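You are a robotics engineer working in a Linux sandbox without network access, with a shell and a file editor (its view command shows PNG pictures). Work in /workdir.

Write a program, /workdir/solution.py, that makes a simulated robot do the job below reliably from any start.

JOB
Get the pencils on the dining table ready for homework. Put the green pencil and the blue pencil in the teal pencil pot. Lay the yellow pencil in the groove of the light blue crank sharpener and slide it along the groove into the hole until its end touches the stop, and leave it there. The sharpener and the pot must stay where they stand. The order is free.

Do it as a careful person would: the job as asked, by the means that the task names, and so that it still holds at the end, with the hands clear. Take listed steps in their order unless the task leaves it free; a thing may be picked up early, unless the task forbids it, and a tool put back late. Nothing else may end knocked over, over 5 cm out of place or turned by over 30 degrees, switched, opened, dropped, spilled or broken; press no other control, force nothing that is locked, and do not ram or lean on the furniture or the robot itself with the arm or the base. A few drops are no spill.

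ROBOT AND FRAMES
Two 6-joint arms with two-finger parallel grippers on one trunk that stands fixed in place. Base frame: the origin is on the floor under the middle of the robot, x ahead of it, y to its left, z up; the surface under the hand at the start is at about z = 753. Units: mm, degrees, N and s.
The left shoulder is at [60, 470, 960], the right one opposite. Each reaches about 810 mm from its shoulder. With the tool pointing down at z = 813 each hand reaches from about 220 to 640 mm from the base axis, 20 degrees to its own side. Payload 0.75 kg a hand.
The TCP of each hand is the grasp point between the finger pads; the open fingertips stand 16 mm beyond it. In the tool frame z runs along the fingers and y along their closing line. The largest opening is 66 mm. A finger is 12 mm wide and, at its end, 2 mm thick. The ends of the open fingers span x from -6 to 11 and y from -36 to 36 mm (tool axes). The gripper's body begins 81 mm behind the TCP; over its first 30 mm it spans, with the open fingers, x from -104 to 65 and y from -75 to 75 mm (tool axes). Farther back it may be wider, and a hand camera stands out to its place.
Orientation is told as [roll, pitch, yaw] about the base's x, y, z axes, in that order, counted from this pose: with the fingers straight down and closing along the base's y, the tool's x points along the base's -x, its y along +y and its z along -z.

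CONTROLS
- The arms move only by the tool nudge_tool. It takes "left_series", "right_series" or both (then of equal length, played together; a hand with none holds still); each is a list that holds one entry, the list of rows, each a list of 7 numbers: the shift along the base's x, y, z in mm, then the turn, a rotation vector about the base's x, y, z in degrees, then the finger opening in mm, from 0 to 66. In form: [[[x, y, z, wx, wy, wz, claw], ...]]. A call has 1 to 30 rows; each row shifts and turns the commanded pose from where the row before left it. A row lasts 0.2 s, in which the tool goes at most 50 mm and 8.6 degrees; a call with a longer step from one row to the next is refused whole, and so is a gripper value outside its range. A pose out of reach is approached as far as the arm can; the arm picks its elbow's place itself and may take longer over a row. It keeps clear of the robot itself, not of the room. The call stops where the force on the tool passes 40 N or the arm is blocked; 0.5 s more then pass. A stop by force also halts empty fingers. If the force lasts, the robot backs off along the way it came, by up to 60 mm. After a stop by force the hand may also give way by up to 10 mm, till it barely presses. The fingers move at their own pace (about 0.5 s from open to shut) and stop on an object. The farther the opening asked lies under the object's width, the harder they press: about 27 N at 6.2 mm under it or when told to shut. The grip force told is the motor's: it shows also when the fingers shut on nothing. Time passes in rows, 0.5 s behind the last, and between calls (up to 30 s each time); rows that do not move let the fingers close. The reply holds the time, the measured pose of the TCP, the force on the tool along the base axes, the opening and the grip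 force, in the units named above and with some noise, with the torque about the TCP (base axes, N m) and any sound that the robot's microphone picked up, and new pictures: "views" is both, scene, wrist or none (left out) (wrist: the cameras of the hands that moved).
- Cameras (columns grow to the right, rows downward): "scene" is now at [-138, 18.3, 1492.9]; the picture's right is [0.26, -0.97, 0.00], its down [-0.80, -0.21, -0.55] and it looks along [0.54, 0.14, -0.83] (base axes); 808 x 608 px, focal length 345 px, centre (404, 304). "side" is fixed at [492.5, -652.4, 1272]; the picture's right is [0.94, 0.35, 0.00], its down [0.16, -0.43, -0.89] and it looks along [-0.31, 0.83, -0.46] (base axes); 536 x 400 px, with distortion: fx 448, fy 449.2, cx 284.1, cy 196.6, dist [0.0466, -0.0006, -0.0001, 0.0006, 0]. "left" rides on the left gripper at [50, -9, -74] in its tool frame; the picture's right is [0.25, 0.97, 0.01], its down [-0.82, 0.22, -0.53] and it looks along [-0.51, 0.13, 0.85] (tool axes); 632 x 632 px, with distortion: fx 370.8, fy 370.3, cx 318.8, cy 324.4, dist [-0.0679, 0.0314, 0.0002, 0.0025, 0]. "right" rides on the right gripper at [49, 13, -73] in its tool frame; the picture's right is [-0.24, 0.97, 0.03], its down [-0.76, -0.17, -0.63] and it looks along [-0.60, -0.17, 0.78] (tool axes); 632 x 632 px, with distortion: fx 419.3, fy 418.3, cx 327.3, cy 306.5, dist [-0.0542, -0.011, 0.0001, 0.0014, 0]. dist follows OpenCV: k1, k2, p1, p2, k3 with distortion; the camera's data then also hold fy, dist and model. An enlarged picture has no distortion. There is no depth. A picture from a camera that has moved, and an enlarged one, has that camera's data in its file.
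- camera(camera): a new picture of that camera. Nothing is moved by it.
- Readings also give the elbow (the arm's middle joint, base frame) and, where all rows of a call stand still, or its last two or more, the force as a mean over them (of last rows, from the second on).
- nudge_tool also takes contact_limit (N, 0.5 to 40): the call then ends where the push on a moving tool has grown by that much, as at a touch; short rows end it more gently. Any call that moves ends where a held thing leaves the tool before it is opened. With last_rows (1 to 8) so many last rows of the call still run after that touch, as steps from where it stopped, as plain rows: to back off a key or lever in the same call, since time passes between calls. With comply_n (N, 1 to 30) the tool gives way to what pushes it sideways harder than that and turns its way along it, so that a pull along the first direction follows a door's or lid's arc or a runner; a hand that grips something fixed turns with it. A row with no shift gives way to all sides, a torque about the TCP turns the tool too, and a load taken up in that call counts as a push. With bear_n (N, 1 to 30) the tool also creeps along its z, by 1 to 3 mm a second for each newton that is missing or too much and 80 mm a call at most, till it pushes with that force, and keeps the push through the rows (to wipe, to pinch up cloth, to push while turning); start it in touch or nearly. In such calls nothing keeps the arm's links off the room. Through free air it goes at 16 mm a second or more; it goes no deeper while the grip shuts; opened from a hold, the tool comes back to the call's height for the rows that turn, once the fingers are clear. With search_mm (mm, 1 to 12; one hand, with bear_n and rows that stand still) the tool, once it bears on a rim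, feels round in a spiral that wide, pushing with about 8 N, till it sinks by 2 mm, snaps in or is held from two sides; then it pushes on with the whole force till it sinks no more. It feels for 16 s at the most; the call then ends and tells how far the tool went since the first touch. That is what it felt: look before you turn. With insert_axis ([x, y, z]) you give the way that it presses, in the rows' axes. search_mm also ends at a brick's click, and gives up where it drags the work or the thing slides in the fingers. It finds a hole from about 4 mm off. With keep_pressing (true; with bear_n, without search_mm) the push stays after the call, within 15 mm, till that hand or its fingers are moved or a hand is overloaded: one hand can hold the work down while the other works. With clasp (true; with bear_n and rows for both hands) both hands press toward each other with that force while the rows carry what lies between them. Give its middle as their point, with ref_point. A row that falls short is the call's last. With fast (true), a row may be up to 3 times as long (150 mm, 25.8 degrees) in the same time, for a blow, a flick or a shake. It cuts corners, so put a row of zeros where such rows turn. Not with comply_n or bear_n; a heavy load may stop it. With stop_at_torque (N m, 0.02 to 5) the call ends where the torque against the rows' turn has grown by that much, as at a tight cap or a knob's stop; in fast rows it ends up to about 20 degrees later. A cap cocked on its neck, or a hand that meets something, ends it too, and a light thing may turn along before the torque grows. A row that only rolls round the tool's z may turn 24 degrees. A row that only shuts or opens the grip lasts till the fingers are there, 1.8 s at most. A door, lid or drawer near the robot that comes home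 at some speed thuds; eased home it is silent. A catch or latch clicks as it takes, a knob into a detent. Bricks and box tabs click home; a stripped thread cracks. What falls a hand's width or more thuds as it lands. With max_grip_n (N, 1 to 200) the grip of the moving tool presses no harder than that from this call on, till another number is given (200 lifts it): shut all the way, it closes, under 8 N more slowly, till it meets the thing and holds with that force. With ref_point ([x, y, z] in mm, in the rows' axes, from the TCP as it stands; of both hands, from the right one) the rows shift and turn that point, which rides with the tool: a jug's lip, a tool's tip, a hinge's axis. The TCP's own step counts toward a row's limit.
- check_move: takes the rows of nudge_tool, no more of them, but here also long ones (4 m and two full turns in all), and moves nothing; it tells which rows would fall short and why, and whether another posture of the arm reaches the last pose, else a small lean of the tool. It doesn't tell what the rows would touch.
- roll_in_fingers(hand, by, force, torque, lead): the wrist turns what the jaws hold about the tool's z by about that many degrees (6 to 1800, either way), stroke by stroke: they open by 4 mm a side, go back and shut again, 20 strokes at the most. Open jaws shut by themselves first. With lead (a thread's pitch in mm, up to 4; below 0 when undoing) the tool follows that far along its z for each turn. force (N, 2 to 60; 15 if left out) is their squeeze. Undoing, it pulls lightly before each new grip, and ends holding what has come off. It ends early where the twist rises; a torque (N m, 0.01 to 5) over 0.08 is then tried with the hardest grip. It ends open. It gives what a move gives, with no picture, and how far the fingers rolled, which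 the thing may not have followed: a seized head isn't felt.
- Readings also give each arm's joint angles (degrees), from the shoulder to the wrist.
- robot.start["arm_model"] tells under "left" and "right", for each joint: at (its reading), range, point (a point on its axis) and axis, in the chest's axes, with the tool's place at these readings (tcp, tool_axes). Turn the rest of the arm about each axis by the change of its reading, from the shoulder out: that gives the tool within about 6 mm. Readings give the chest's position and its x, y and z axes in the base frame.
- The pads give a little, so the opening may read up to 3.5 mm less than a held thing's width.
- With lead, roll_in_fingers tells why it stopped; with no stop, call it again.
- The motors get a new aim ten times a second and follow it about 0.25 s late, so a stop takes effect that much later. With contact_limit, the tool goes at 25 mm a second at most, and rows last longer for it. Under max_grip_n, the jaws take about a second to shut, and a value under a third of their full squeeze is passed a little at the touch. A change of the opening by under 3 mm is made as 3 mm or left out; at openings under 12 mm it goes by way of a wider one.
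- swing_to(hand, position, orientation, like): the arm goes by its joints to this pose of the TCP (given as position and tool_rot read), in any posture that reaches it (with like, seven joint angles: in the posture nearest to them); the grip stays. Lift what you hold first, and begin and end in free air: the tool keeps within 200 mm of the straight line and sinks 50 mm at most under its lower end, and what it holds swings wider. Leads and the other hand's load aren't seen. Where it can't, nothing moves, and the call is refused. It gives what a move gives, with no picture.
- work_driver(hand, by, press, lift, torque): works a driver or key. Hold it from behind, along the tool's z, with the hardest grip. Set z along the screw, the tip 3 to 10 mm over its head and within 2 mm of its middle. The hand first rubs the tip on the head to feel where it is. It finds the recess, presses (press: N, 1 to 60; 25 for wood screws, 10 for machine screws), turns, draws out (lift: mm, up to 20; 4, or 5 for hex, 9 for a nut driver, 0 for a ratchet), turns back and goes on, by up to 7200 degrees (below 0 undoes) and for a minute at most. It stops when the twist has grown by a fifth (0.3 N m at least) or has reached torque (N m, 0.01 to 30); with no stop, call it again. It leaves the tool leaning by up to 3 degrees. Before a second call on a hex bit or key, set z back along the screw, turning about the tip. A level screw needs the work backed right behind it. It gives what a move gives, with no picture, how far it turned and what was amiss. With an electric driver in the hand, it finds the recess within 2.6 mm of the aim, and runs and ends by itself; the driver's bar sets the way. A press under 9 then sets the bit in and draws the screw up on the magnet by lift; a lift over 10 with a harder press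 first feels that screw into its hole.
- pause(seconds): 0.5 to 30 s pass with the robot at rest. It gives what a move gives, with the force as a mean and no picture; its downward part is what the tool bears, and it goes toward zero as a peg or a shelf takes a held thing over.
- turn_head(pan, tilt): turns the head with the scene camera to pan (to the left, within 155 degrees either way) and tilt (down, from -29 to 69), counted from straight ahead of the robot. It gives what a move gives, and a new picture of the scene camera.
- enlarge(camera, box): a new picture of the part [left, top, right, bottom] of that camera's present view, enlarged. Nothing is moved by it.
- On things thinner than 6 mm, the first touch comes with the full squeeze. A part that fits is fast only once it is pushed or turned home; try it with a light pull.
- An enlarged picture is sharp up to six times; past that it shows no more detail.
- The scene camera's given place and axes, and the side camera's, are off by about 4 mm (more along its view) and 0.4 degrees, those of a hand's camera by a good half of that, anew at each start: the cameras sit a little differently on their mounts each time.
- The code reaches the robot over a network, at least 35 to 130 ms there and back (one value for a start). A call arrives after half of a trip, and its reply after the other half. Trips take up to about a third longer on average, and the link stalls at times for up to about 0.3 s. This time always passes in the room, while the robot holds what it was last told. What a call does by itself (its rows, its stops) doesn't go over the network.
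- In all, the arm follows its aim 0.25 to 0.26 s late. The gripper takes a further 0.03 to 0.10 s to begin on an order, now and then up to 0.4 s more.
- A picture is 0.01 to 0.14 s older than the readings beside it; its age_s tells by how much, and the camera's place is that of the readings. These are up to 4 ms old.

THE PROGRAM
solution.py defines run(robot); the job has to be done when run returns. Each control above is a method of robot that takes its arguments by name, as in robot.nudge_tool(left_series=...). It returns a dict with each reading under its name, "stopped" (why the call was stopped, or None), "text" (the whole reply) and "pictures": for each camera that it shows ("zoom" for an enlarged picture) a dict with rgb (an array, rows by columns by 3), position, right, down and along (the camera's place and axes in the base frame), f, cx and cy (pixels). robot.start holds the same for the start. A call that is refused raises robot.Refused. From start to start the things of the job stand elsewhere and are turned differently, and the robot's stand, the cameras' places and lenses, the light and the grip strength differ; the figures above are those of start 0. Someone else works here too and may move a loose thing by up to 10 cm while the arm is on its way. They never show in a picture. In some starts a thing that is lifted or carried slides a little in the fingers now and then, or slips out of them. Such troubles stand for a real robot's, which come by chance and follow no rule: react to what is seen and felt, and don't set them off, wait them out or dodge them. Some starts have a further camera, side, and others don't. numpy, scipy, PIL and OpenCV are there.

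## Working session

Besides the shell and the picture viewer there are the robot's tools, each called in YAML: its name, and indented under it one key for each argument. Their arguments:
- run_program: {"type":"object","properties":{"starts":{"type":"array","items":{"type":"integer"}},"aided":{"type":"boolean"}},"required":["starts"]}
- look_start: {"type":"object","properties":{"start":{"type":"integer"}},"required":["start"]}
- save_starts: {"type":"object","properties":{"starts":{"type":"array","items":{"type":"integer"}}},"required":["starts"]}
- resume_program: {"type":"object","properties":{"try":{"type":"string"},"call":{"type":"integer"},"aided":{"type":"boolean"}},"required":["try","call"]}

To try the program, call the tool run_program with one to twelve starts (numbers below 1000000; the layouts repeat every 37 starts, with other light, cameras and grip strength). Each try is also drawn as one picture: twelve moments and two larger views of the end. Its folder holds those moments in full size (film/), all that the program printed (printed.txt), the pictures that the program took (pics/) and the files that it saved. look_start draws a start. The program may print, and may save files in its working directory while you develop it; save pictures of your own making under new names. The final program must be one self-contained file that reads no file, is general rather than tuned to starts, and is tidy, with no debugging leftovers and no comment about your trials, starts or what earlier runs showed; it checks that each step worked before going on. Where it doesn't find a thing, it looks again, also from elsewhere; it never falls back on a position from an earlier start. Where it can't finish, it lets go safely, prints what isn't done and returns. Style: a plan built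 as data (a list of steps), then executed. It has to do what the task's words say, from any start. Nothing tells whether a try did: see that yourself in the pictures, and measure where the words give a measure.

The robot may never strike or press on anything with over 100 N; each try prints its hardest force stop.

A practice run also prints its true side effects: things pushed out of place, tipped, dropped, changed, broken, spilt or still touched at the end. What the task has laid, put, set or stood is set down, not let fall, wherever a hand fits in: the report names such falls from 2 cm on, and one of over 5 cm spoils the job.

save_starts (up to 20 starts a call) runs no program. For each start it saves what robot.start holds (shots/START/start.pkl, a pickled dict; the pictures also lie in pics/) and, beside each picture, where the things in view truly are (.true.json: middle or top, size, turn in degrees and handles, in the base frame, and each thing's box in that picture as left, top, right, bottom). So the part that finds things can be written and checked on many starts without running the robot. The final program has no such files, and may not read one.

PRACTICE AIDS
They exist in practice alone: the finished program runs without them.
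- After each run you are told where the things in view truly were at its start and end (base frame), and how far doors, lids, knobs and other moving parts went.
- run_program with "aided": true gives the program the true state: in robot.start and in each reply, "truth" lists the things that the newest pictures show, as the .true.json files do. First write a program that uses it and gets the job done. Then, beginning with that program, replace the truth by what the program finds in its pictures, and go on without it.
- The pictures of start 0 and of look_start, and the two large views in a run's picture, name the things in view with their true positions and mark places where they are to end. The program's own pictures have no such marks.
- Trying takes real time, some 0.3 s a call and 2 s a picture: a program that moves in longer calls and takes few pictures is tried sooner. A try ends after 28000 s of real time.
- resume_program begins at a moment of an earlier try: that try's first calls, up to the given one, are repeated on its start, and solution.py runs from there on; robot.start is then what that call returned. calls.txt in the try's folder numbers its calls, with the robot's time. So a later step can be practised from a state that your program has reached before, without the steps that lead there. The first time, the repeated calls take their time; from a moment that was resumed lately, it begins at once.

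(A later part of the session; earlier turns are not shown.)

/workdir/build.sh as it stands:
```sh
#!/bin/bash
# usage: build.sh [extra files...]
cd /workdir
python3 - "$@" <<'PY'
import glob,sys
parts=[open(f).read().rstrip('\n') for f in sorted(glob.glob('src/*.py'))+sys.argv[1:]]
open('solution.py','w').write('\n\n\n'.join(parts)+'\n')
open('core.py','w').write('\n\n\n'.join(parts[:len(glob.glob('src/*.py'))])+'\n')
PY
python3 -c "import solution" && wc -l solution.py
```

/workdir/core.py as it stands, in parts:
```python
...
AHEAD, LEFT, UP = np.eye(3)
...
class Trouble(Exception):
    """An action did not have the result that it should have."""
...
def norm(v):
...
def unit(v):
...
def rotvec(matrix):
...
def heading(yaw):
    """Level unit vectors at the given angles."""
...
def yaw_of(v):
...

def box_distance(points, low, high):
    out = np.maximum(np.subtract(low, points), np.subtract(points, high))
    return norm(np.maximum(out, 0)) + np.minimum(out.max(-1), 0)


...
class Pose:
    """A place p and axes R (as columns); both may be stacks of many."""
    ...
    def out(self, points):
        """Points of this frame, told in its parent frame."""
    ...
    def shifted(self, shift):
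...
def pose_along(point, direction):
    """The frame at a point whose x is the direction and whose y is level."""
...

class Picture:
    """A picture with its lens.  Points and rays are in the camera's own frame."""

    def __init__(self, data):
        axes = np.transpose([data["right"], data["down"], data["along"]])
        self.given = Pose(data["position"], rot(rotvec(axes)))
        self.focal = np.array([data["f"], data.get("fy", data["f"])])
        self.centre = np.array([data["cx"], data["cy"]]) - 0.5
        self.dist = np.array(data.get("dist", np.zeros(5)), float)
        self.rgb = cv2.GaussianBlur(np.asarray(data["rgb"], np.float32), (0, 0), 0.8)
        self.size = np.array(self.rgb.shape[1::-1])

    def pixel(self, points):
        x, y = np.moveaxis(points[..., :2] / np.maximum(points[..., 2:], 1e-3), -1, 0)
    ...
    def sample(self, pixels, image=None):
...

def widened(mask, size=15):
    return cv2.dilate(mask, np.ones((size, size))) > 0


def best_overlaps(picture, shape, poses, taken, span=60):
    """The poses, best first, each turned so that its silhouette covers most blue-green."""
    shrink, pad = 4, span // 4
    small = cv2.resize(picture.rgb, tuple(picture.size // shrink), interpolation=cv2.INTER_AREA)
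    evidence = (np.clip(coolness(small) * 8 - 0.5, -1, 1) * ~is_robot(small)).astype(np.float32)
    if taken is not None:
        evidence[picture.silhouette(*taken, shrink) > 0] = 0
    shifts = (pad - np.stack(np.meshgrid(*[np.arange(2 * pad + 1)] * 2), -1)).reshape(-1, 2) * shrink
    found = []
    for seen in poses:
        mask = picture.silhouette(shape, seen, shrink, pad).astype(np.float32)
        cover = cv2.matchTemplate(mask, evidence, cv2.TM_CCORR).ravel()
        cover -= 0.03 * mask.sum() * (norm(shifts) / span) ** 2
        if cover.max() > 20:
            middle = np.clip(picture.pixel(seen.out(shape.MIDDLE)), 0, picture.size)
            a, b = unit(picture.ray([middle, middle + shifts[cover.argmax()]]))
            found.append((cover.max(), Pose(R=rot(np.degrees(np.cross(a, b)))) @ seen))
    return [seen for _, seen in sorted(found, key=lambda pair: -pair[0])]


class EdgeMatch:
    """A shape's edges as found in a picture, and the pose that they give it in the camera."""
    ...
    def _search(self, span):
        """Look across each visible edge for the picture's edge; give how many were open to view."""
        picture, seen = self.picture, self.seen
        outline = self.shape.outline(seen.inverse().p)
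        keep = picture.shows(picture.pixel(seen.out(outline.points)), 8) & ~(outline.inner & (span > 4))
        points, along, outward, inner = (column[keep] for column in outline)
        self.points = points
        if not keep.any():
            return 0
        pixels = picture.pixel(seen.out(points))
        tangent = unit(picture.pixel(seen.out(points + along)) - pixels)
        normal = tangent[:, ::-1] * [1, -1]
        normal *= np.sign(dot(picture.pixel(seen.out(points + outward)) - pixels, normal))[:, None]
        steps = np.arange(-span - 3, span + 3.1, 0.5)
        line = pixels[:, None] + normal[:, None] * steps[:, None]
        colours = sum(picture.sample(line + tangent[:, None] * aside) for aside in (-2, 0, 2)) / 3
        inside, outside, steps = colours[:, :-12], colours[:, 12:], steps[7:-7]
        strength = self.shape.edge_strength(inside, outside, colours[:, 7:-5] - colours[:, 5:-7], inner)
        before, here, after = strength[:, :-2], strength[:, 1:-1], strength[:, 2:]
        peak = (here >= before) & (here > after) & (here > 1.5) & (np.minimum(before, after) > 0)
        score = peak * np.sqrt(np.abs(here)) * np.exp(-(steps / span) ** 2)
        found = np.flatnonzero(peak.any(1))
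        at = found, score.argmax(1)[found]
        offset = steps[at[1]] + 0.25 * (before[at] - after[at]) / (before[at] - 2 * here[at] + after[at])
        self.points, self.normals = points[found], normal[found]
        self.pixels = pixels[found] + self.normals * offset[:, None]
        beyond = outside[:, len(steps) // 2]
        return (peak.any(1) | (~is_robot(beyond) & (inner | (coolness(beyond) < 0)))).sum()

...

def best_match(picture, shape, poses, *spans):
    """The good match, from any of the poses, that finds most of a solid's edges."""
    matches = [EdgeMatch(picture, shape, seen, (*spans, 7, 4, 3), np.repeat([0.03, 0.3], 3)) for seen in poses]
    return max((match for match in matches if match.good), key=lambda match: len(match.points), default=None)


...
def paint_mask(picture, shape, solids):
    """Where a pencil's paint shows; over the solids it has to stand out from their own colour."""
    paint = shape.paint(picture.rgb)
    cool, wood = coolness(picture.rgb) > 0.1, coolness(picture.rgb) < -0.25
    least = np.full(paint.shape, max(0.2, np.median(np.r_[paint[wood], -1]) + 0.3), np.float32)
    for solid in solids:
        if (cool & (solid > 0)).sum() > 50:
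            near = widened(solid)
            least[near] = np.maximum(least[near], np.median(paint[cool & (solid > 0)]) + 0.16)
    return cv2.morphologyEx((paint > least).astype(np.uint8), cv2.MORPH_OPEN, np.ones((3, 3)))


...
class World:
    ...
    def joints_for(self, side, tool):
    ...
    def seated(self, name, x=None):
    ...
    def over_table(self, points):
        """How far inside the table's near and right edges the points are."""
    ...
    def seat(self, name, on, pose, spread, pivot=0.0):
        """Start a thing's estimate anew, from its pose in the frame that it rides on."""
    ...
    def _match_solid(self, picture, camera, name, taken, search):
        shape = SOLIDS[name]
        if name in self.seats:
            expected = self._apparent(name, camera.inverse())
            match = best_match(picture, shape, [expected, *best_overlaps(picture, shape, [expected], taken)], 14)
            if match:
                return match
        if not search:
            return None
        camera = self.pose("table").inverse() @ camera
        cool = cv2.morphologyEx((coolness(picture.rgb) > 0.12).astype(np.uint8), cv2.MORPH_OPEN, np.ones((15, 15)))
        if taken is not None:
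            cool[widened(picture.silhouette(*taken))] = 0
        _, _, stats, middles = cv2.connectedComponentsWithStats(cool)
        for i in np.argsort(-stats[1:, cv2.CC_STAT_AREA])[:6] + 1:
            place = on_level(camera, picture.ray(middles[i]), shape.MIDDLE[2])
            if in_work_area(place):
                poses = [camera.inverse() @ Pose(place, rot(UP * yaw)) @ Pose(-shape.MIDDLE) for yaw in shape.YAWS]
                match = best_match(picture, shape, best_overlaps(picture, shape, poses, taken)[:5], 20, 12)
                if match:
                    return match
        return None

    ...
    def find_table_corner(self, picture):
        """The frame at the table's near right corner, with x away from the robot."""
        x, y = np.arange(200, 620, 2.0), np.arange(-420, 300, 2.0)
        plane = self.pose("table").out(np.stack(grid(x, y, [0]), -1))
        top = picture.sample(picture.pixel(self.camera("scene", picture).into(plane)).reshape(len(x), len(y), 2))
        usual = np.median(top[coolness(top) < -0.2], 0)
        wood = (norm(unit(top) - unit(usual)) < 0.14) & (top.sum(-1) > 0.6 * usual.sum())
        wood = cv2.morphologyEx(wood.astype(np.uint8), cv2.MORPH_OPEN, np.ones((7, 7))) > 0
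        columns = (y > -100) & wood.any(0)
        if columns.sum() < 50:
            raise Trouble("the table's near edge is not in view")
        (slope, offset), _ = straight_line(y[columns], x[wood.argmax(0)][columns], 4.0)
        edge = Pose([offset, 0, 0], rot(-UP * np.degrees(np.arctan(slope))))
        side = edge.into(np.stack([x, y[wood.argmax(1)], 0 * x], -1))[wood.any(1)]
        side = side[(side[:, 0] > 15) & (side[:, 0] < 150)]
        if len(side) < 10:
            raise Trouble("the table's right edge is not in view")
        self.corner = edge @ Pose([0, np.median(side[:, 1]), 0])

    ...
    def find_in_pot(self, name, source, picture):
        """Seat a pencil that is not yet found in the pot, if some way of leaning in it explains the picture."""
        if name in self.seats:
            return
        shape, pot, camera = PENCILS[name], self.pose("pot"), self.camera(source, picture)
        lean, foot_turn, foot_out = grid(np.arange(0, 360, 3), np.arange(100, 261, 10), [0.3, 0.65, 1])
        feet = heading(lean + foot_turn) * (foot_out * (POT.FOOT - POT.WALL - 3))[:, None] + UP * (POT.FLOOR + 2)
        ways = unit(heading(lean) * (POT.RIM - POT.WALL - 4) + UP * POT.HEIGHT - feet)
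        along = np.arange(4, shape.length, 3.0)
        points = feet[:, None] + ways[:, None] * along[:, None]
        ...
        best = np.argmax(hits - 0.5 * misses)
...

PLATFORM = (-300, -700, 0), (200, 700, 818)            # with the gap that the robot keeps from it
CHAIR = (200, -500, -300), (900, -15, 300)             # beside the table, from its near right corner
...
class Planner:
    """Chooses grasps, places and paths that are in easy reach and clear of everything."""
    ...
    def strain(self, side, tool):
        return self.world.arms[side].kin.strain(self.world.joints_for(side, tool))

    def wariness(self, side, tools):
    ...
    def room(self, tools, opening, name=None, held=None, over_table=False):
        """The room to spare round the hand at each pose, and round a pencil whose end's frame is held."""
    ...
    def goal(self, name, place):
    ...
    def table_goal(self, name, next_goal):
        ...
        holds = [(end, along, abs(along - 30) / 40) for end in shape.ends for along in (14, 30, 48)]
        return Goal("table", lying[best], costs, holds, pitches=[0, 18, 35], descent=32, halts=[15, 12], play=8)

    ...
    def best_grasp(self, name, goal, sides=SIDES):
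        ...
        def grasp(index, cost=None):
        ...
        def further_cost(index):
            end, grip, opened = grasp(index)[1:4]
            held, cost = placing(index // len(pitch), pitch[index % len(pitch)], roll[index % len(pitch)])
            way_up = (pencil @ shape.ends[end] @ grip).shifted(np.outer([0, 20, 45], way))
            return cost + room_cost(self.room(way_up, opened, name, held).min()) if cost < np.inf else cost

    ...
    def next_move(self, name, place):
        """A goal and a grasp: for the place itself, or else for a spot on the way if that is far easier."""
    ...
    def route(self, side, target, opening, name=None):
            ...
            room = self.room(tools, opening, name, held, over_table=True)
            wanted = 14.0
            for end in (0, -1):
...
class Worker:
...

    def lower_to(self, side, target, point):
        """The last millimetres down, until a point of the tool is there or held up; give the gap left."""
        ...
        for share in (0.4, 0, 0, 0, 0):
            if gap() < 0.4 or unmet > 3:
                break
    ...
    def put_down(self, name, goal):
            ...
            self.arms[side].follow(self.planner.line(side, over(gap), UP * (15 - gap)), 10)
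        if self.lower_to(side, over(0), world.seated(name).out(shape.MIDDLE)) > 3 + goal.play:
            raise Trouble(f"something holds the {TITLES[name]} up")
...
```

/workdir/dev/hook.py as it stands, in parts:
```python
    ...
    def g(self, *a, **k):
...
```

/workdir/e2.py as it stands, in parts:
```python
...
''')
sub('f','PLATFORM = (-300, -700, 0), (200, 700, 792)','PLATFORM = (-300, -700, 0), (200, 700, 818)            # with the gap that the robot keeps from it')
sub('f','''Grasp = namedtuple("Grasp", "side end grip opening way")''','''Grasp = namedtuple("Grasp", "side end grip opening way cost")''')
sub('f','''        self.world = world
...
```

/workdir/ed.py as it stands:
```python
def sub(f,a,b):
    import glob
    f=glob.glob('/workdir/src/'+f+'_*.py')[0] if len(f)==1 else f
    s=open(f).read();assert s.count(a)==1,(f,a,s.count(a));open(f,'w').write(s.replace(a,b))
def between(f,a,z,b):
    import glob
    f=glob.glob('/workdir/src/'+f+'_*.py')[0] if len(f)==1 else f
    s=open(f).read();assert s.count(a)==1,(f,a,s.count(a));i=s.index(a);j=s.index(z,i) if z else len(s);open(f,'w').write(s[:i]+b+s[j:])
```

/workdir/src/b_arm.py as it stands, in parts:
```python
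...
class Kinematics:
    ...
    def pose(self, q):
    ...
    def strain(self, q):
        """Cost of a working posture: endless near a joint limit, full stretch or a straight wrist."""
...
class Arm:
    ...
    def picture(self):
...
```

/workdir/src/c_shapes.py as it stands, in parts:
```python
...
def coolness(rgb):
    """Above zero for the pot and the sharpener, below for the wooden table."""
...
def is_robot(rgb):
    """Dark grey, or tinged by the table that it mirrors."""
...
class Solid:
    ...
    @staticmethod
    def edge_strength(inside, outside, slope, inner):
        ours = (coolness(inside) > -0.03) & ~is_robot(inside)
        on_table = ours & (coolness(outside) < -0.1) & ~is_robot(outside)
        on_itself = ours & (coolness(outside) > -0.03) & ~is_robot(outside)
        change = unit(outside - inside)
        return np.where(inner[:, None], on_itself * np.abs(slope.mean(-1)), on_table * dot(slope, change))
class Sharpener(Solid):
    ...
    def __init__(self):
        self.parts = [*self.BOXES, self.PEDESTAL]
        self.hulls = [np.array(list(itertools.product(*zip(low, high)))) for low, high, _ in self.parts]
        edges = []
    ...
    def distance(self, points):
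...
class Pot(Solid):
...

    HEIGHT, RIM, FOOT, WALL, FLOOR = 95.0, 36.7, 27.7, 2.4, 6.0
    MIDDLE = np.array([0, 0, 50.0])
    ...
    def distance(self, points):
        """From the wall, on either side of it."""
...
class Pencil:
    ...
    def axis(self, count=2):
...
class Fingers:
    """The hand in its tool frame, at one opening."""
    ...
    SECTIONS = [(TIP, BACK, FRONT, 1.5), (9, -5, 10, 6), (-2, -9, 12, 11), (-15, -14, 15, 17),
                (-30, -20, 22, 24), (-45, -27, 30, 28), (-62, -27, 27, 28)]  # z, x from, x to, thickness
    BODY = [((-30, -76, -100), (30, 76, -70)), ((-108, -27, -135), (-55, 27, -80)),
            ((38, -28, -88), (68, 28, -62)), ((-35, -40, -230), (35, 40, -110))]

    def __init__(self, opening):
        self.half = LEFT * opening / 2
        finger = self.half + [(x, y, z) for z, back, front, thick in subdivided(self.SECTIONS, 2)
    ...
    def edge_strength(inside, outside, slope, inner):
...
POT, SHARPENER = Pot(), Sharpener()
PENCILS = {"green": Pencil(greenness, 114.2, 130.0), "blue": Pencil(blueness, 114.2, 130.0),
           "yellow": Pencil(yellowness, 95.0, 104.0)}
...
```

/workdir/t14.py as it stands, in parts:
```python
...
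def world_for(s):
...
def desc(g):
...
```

View /workdir/my/m.png

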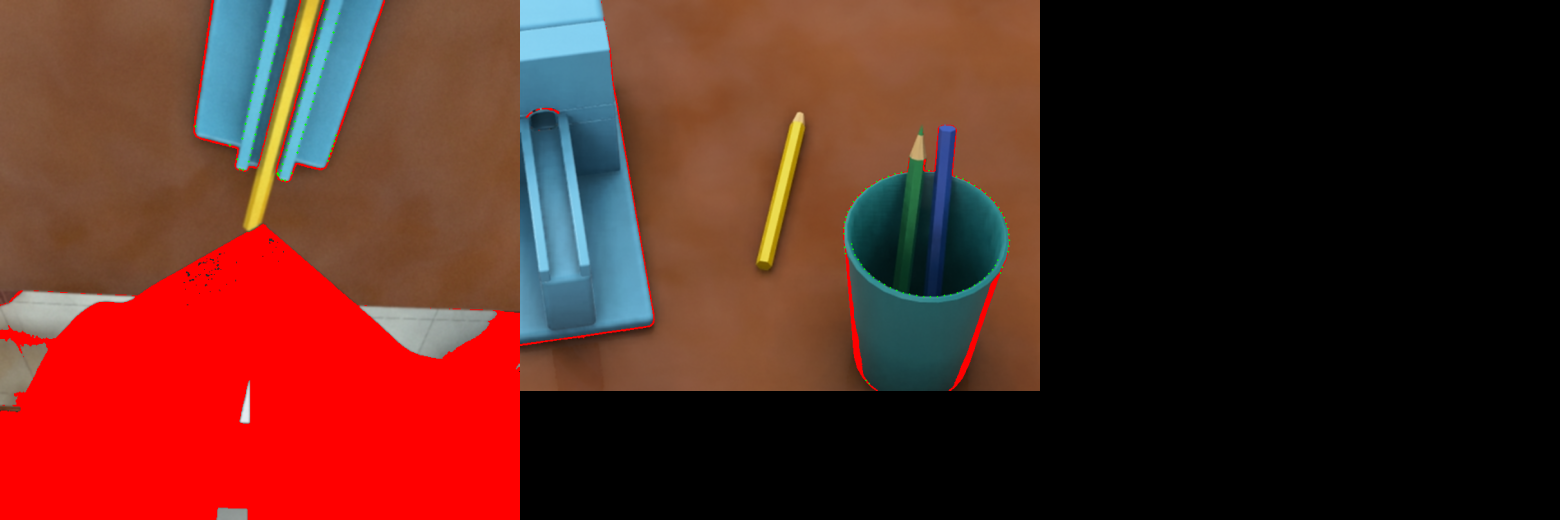

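```bash
cd /workdir && cat > e4.py <<'E'
from ed import *
between('c','''    def edge_strength(inside, outside, slope, inner):
        ours''','        change =','''    def edge_strength(inside, outside, slope, inner, on_robot):
        within, beyond = coolness(inside), coolness(outside)
        on_table = (within > np.clip(beyond + 0.2, -0.15, -0.03)) & (beyond < -0.1) & ~on_robot
        on_itself = (within > -0.03) & (beyond > -0.03) & ~on_robot
''')
sub('c','''    def edge_strength(inside, outside, slope, inner):
        return ((b''','''    def edge_strength(inside, outside, slope, inner, on_robot):
        return ((b''')
sub('d','''        self.size = np.array(self.rgb.shape[1::-1])
''','''        self.size = np.array(self.rgb.shape[1::-1])
        self.robot = opened(is_robot(self.rgb), 11)
''')
sub('d','''class Picture:''','''def widened(mask, size=15):
    return cv2.dilate(mask, np.ones((size, size))) > 0


def opened(mask, size):
    """The parts of a mask that are at least so thick."""
    return cv2.morphologyEx(mask.astype(np.uint8), cv2.MORPH_OPEN, np.ones((size, size)))


class Picture:''')
sub('d','''def widened(mask, size=15):
    return cv2.dilate(mask, np.ones((size, size))) > 0


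def best_overlaps''','def best_overlaps')
sub('d','cv2.morphologyEx((paint > least).astype(np.uint8), cv2.MORPH_OPEN, np.ones((3, 3)))','opened(paint > least, 3)')
sub('e','cv2.morphologyEx((coolness(picture.rgb) > 0.12).astype(np.uint8), cv2.MORPH_OPEN, np.ones((15, 15)))','opened(coolness(picture.rgb) > 0.12, 15)')
sub('e','cv2.morphologyEx(wood.astype(np.uint8), cv2.MORPH_OPEN, np.ones((7, 7))) > 0','opened(wood, 7) > 0')
sub('f','end, grip, opened = grasp(index)[1:4]','end, grip, width = grasp(index)[1:4]');sub('f','way_up, opened, name','way_up, width, name')
sub('d','''        strength = self.shape.edge_strength(inside, outside, colours[:, 7:-5] - colours[:, 5:-7], inner)
''','''        robot = picture.sample(line, picture.robot) > 0
        robot = robot[:, :-12] | robot[:, 12:]
        strength = self.shape.edge_strength(inside, outside, colours[:, 7:-5] - colours[:, 5:-7], inner, robot)
''')
sub('d','''        beyond = outside[:, len(steps) // 2]
        return (peak.any(1) | (~is_robot(beyond) & (inner | (coolness(beyond) < 0)))).sum()''','''        middle = len(steps) // 2
        return (peak.any(1) | (~robot[:, middle] & (inner | (coolness(outside[:, middle]) < 0)))).sum()''')
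between('d','def best_match','    return max((match','''def best_match(picture, shape, guesses):
    """The good match that finds most of a solid's edges; a guess is a pose and its error in pixels."""
    matches = [EdgeMatch(picture, shape, seen, [span for span in (20, 13, 7, 4, 3) if span <= error],
                         np.repeat([0.03, 0.3], 3)) for seen, error in guesses]
''')
sub('e','''            match = best_match(picture, shape, [expected, *best_overlaps(picture, shape, [expected], taken)], 14)
''','''            rough = [(seen, 13) for seen in [expected, *best_overlaps(picture, shape, [expected], taken)]]
            match = best_match(picture, shape, [(expected, 4), *rough])
''')
sub('e','''                match = best_match(picture, shape, best_overlaps(picture, shape, poses, taken)[:5], 20, 12)
''','''                rough = [(seen, 20) for seen in best_overlaps(picture, shape, poses, taken)[:5]]
                match = best_match(picture, shape, rough)
''')
sub('f','PLATFORM = (-300, -700, 0), (200, 700, 818)            # with the gap that the robot keeps from it','''PLATFORM = (-300, -700, 0), (200, 700, 792)
KEPT_FROM_PLATFORM = (-300, -700, 0), (205, 700, 827)  # the robot won't take a hand in here''')
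sub('f','''        return self.world.arms[side].kin.strain(self.world.joints_for(side, tool))
''','''        kin, q = self.world.arms[side].kin, self.world.joints_for(side, tool)
        gap = box_distance(kin.pose(q).out(Fingers.CORNERS), *KEPT_FROM_PLATFORM).min(-1)
        return np.where(gap > 0, kin.strain(q), np.inf)
''')
sub('c','''    BODY = [((-30, -76, -100), (30, 76, -70)),''','''    BODY = [((-30, -76, -105), (30, 76, -79)),''')
sub('c','(-62, -27, 27, 28)]','(-66, -27, 27, 28)]')
sub('c','''
    def __init__(self, opening):''','''    CORNERS = np.vstack([box_corners(*box) for box in [((-24, -36, -66), (26, 36, -30)), *BODY]])

    def __init__(self, opening):''')
sub('c','np.array(list(itertools.product(*zip(low, high)))) for','box_corners(low, high) for')
sub('a','def box_distance','''def box_corners(low, high):
    return np.array(list(itertools.product(*zip(low, high))))


def box_distance''')
between('f','            wanted = 14.0',None,'''            wanted = 22.0
            for end in (0, -1):
                away = norm((tools.p - tools.p[end])[:, :2]) + 2 * norm(rotvec(tools.R @ tools.R[end].T))
                wanted = np.minimum(wanted, min(room[end], 3) - 2 + 0.7 * away)
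            spare = (room - wanted).min()
            if spare >= 0:
                return waypoints
            if room.min() > min(room[0], room[-1], 0) - 4:
                best = max(best, (spare, waypoints), key=lambda pair: pair[0])
        if best[1] is None:
            raise Trouble(f"the {side} hand has no clear way")
        return best[1]
''')
sub('c','95.0, 36.7, 27.7, 2.4, 6.0','95.0, 36.7, 27.7, 2.4, 4.0')
sub('f','UP * (POT.FLOOR + 2)','UP * (POT.FLOOR + 6)')
sub('g','def lower_to(self, side, target, point):','def lower_to(self, side, target, point, near=0.4):')
sub('g','if gap() < 0.4 or','if gap() < near or')
sub('g','world.seated(name).out(shape.MIDDLE)) > 3 + goal.play','world.seated(name).out(shape.MIDDLE), goal.play / 2) > 3 + goal.play')
sub('f','halts=[15, 12], play=8)','halts=[15, 13, 11], play=3)')
E
python3 e4.py && ./build.sh dev/record.py dev/hook.py && python3 t27.py 017_start1:156:sharpener 017_start12:108:pot && cat > mc.py <<'E'
import os;os.environ['OMP_NUM_THREADS']=os.environ['OPENBLAS_NUM_THREADS']='1'
from t14 import *
from multiprocessing import Pool
def case(k):
    rng=np.random.default_rng(k);s=k%20;W=world_for(s);P=Planner(W);n=list(PENCILS)[(k//20)%3]
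    for o in('green','blue'):
        if o!=n:
            h=heading(rng.uniform(0,360));W.seat(o,'pot',pose_along(-18*h+UP*6,unit(48*h+UP*89)),0)
    if n!='yellow': W.seat('yellow','sharpener',Pose([-76,0,53.5]),0)
    p=W.seated(n)
    while 1:
        W.seat(n,'table',p.shifted(heading(rng.uniform(0,360))*rng.uniform(50,100)),0);pts=W.pose(n).out(PENCILS[n].axis(12))
        if P.distance(pts,n).min()>18 and W.over_table(pts).min()>10: break
    return W,P,n
def one(k):
    W,P,n=case(k);t=time.time()
    try: goal,g=P.next_move(n,'sharpener' if n=='yellow' else 'pot');return k,goal.on,g.cost,time.time()-t,desc(g)
    except Trouble: return k,None,0,time.time()-t,'%s %s %d'%(n[0],W.pose(n).out(PENCILS[n].MIDDLE)[:2].round(),yaw_of(W.pose(n).R[:,0]))
if __name__=='__main__':
    ks=list(map(int,sys.argv[2:])) or range(int(sys.argv[1]))
    R=Pool(2).map(one,ks,1)
    print({o:sum(r[1]==o for r in R) for o in('pot','sharpener','table',None)},'max t',max(r[3] for r in R))
    print([(r[0],r[4]) for r in R if r[1] is None or len(sys.argv)>2])
E
timeout 570 python3 mc.py 240
```

```text
1800 solution.py
017_start1:156:sharpener (14,) True 74 [ 1.19  0.02 -0.85] [-0.11  0.12 -0.02] 6.6862624823478525
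017_start1:156:sharpener (14, 7, 4, 3) True 147 [ 1.13  0.01 -0.98] [-0.21  0.13 -0.03] 5.814928092513555
017_start1:156:sharpener (4, 3) True 149 [ 1.13  0.01 -0.99] [-0.21  0.15 -0.04] 5.61294778965502
017_start12:108:pot (14,) True 82 [-2.03  0.21  2.66] [-0.06 -0.14  0.  ] 1.5098253999199032
017_start12:108:pot (14, 7, 4, 3) True 113 [-1.73  0.16  1.83] [ 0.01  0.26 -0.  ] 1.3560071044626205
017_start12:108:pot (4, 3) True 113 [-1.74  0.16  1.87] [0.   0.25 0.  ] 1.3867056592504852
{'pot': 152, 'sharpener': 68, 'table': 17, None: 3} max t 17.201452493667603
[(90, 'b [ 544. -152.] 33'), (179, 'y [497.  20.] -82'), (220, 'y [491.  58.] -53')]
```

```bash
cd /workdir && ls && wc -l src/*.py && cat src/a_*.py src/b_*.py
```

```text
build.sh
core.py
dev
e1.py
e2.py
e3.py
e4.py
ed.py
kin.py
mc.py
mont.py
my
off.py
pics
plot.py
probe_lib.py
runs
rv.py
shots
solution.py
src
start0
summ.py
t1.py
t10.py
t11.py
t12.py
t13.py
t14.py
t15.py
t16.py
t17.py
t18.py
t19.py
t2.py
t20.py
t21.py
t22.py
t23.py
t24.py
t25.py
t26.py
t27.py
t28.py
t3.py
t4.py
t5.py
t6.py
t7.py
t8.py
t9.py
tc.sh
tr.py
vis0.py
  122 src/a_geometry.py
  157 src/b_arm.py
  208 src/c_shapes.py
  281 src/d_vision.py
  335 src/e_world.py
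  212 src/f_planner.py
  328 src/g_worker.py
   56 src/h_plan.py
 1699 total
"""Stand the green and blue pencils in the pot and slide the yellow one into the sharpener.

Every picture is matched against models of the things and of the fingers.  One filter turns
these matches into the places of the things and the errors of the arms and cameras.  Grasps
and paths are chosen against that estimate.  The job itself is the list in build_plan().
Units are mm and degrees.
"""
import functools
import itertools
from collections import namedtuple

import cv2
import numpy as np
from scipy.optimize import least_squares
from scipy.spatial.transform import Rotation

SIDES = ("left", "right")
AHEAD, LEFT, UP = np.eye(3)
FINGERS_DOWN = np.diag([-1.0, 1.0, -1.0])
WIDE_OPEN, LET_GO, SHUT = 66.0, 20.0, 0.0


class Trouble(Exception):
    """An action did not have the result that it should have."""


# ---------------------------------------------------------------------------- geometry

def norm(v):
    return np.linalg.norm(v, axis=-1)


def unit(v):
    return v / np.maximum(norm(v), 1e-12)[..., None]


def dot(a, b):
    return (a * b).sum(-1)


def rot(vector):
    return Rotation.from_rotvec(np.array(vector, float), degrees=True).as_matrix()


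def turned(axis, angles):
    return rot(np.multiply.outer(angles, axis))


def rotvec(matrix):
    return Rotation.from_matrix(matrix).as_rotvec(degrees=True)


def heading(yaw):
    """Level unit vectors at the given angles."""
    yaw = np.radians(yaw)
    return np.stack([np.cos(yaw), np.sin(yaw), np.zeros_like(yaw)], -1)


def yaw_of(v):
    return np.degrees(np.arctan2(v[..., 1], v[..., 0]))


def grid(*values):
    """All combinations of the given values, one flat array for each argument."""
    return [g.ravel().astype(float) for g in np.meshgrid(*values, indexing="ij")]


def subdivided(knots, parts):
    return np.vstack([np.linspace(a, b, parts, endpoint=False) for a, b in zip(knots, knots[1:])] + [knots[-1]])


def box_corners(low, high):
    return np.array(list(itertools.product(*zip(low, high))))


def box_distance(points, low, high):
    out = np.maximum(np.subtract(low, points), np.subtract(points, high))
    return norm(np.maximum(out, 0)) + np.minimum(out.max(-1), 0)


def segment_distance(points, a, b):
    share = np.clip(dot(points - a, b - a) / dot(b - a, b - a), 0, 1)
    return norm(points - a - share[..., None] * (b - a))


class Pose:
    """A place p and axes R (as columns); both may be stacks of many."""

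    def __init__(self, p=(0, 0, 0), R=np.eye(3)):
        self.p, self.R = np.asarray(p, float), np.asarray(R, float)

    def __matmul__(self, other):
        return Pose(self.p + (self.R @ other.p[..., None])[..., 0], self.R @ other.R)

    def __getitem__(self, index):
        return Pose(self.p[index], self.R[index])

    def inverse(self):
        return Pose(-self.p @ self.R, self.R.T)

    def out(self, points):
        """Points of this frame, told in its parent frame."""
        points = np.asarray(points, float)
        if points.ndim == 1:
            return self.p + self.R @ points
        return self.p[..., None, :] + points @ np.swapaxes(self.R, -1, -2)

    def into(self, points):
        return (points - self.p) @ self.R

    def shifted(self, shift):
        return Pose(self.p + shift, self.R)

    def nudged(self, twist):
        """Shifted along and turned about its own axes."""
        return self @ Pose(twist[:3], rot(twist[3:6]))


def pose_along(point, direction):
    """The frame at a point whose x is the direction and whose y is level."""
    across = heading(yaw_of(direction) + 90)
    return Pose(point, np.stack([direction, across, np.cross(direction, across)], -1))
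# ---------------------------------------------------------------------------- arms

class Kinematics:
    """A waist, a shoulder, an elbow and a ball wrist, taken from the robot's arm model."""

    def __init__(self, model, chest):
        real = [i for i, axis in enumerate(model["axis"]) if any(axis)]
        self.limits = np.array(model["range"])[real]
        self.at = np.array(model["at"])[real]
        self.points = np.array(model["point"])[real] + chest
        self.axes = unit(np.array(model["axis"])[real])
        self.tool = Pose(np.add(model["tcp"], chest), rot(rotvec(np.transpose(model["tool_axes"]))))
        for joint in (5, 4, 3):
            straighten = self._motion(joint, -self.at[joint])
            self.tool, self.at[joint] = straighten @ self.tool, 0
            self.points[joint:] = straighten.out(self.points[joint:])
            self.axes[joint:] = self.axes[joint:] @ straighten.R.T
        self.shoulder, elbow, wrist = self.points[[1, 2, 4]]
        self.upper, self.fore = norm(elbow - self.shoulder), norm(wrist - elbow)
        self.wrist_in_tool = self.tool.into(wrist)
        self.zero = self.at[:3] - self._arm_angles(wrist, 1.0)

    def _motion(self, joint, angle):
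        turn = turned(self.axes[joint], angle)
        return Pose(self.points[joint] - turn @ self.points[joint], turn)

    def _arm_angles(self, wrist, least_bend):
        """Waist, shoulder and elbow bend; a wrist out of reach is drawn in at its height."""
        a, b, v = self.upper, self.fore, wrist - self.shoulder
        longest = np.sqrt(a * a + b * b + 2 * a * b * np.cos(np.radians(least_bend)))
        span = np.clip(norm(v), 50, longest)
        rise = np.arcsin(np.clip(v[..., 2] / span, -1, 1))
        rise = rise + np.arccos((a * a + span ** 2 - b * b) / (2 * a * span))
        bend = np.arccos((span ** 2 - a * a - b * b) / (2 * a * b))
        return np.stack([yaw_of(v) * np.sign(self.axes[0, 2]), -np.degrees(rise), np.degrees(bend)], -1)

    def pose(self, q):
        pose = self.tool
        for joint in reversed(range(6)):
            pose = self._motion(joint, q[..., joint] - self.at[joint]) @ pose
        return pose

    def joints(self, pose, least_bend=24.0):
        arm = self.zero + self._arm_angles(pose.out(self.wrist_in_tool), least_bend)
        rest = pose.R @ self.tool.R.T
        for i in range(3):
            rest = turned(self.axes[i], self.at[i] - arm[..., i]) @ rest
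        roll, pitch = self.axes[3], self.axes[4]
        basis = np.stack([roll, pitch, np.cross(roll, pitch)], -1)
        m = basis.T @ rest @ basis
        wrist = [np.arctan2(m[..., 1, 0], -m[..., 2, 0]), np.arccos(np.clip(m[..., 0, 0], -1, 1)),
                 np.arctan2(m[..., 0, 1], m[..., 0, 2]) * np.sign(roll @ self.axes[5])]
        return np.concatenate([arm, np.degrees(np.stack(wrist, -1))], -1)

    def strain(self, q):
        """Cost of a working posture: endless near a joint limit, full stretch or a straight wrist."""
        spare = np.minimum(q - self.limits[:, 0], self.limits[:, 1] - q).min(-1)
        margins = np.stack([(spare - 7) / 12, (q[..., 2] - self.zero[2] - 33) / 22,
                            (q[..., 4] - 20) / 20, (115 - np.abs(q[..., 3])) / 40])
        return np.where(margins.min(0) < 0, np.inf, 3 * (np.maximum(1 - margins, 0) ** 2).sum(0))


class Arm:
    """Drives one arm by its readings.

    Friction lets each joint rest anywhere in a band round its command, so the command leads each
    joint by that band's edge.  The shoulder needs more lead to lift the farther the arm reaches.
    """

    LEAD_FORTH = np.array([0.15, -0.2, 0.05, 0.05, 0.05, 0.1])
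    LEAD_BACK = np.array([-0.15, 0, -0.65, -0.2, -0.3, -0.1])
    LEAD_BACK_PER_MM = np.array([0, -1 / 180, 0, 0, 0, 0])
    NO_MOVE = np.array([0.1, 0.3, 0.3, 0.3, 0.3, 0.3])

    def __init__(self, robot, side):
        self.robot, self.side = robot, side
        self.kin = Kinematics(robot.start["arm_model"][side], np.array(robot.start["chest position"]))
        self._read(robot.start)
        self.aim, self.opening = self.reading, min(self.width, WIDE_OPEN)

    def _read(self, reply):
        turn = Rotation.from_euler("xyz", reply[self.side + "_tool_rot"], degrees=True)
        self.reading = Pose(reply[self.side + "_position"], turn.as_matrix() @ FINGERS_DOWN)
        self.q = self.kin.joints(self.reading, 1.0)
        self.width = reply[self.side + "_width"]

    def _check(self, reply):
        self._read(reply)
        if reply["stopped"]:
            self.aim = self.reading
            raise Trouble(f"the {self.side} arm was stopped: {reply['stopped']}")
        return reply

    def _lead(self):
        return self.kin.joints(self.aim, 1.0) - self.q

    def _band(self, q):
        reach = norm((self.kin.pose(q).out(self.kin.wrist_in_tool) - self.kin.shoulder)[:2])
        return self.LEAD_BACK + self.LEAD_BACK_PER_MM * reach, self.LEAD_FORTH

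    def _send(self, poses, rest, **options):
        """Take the commanded pose through the poses, a row for each, and then hold it for some rows."""
        steps = []
        for a, b in zip([self.aim, *poses], poses):
            step = np.r_[b.p - a.p, rotvec(b.R @ a.R.T)]
            parts = int(max(norm(step[:3]) / 48, norm(step[3:]) / 8)) + 1
            steps += [step / parts] * parts
        rows = [np.r_[step, self.opening].round(4).tolist() for step in steps + [np.zeros(6)] * rest]
        for first in range(0, len(rows), 30):
            part = rows[first:first + 30]
            reply = self._check(self.robot.nudge_tool(**{self.side + "_series": [part]}, **options))
            for row in part:
                self.aim = Pose(self.aim.p + row[:3], rot(row[3:6]) @ self.aim.R)
        return reply

    def swing_to(self, pose):
        """Go to a pose in free air, which also makes the commanded pose known."""
        turn = Rotation.from_matrix(pose.R @ FINGERS_DOWN).as_euler("xyz", degrees=True)
        posture = np.insert(self.kin.joints(pose), 2, 0)
        self._check(self.robot.swing_to(hand=self.side, position=pose.p.tolist(), orientation=turn.tolist(),
                                        like=posture.tolist()))
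        self.aim = pose

    def follow(self, waypoints, step):
        """Go through joint waypoints at up to step mm a row, easing in and out."""
        fine = subdivided([self.q, *waypoints], 8)
        poses = self.kin.pose(fine)
        turns = norm(rotvec(poses.R[1:] @ np.swapaxes(poses.R[:-1], 1, 2)))
        rows = np.maximum(norm(np.diff(poses.p, axis=0)) / step, turns / min(6.0, step / 2))
        rows = np.r_[0, np.cumsum(rows + 1e-6)]
        count = int(np.ceil(rows[-1])) + 2
        speed = np.minimum(np.minimum(np.arange(1, count + 1), np.arange(count, 0, -1)), 3)
        passed, way, lead, commands = self.q, np.zeros(6), self._lead(), []
        for row in np.cumsum(speed) / speed.sum() * rows[-1]:
            q, soon = np.array([np.interp([row, row + 1], rows, joint) for joint in fine.T]).T
            moves = np.abs(soon - passed) > self.NO_MOVE
            way, passed = np.where(moves, np.sign(soon - passed), way), np.where(moves, soon, passed)
            commands.append(self.kin.pose(q + np.select([way < 0, way > 0], self._band(q), lead)))
        self._send(commands, rest=1)

    def inch(self, q):
        """A short, slow move.  A joint that turns round first takes up most of its band."""
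        (back, forth), lead = self._band(q), self._lead()
        spare = 0.1 * (forth - back)
        lead = np.where(q > self.q, np.maximum(lead, forth - spare), np.minimum(lead, back + 2 * spare))
        count = int(norm(self.kin.pose(q).p - self.reading.p) / 3) + 2
        self._send([self.kin.pose(between + lead) for between in np.linspace(self.q, q, count)], rest=1)

    def holds_pencil(self):
        return 2.5 < self.width < 9

    def set_fingers(self, opening):
        self.opening = opening
        self._send([], rest=5)

    def picture(self):
        return Picture(self._send([], rest=1, views="wrist")["pictures"][self.side])
```

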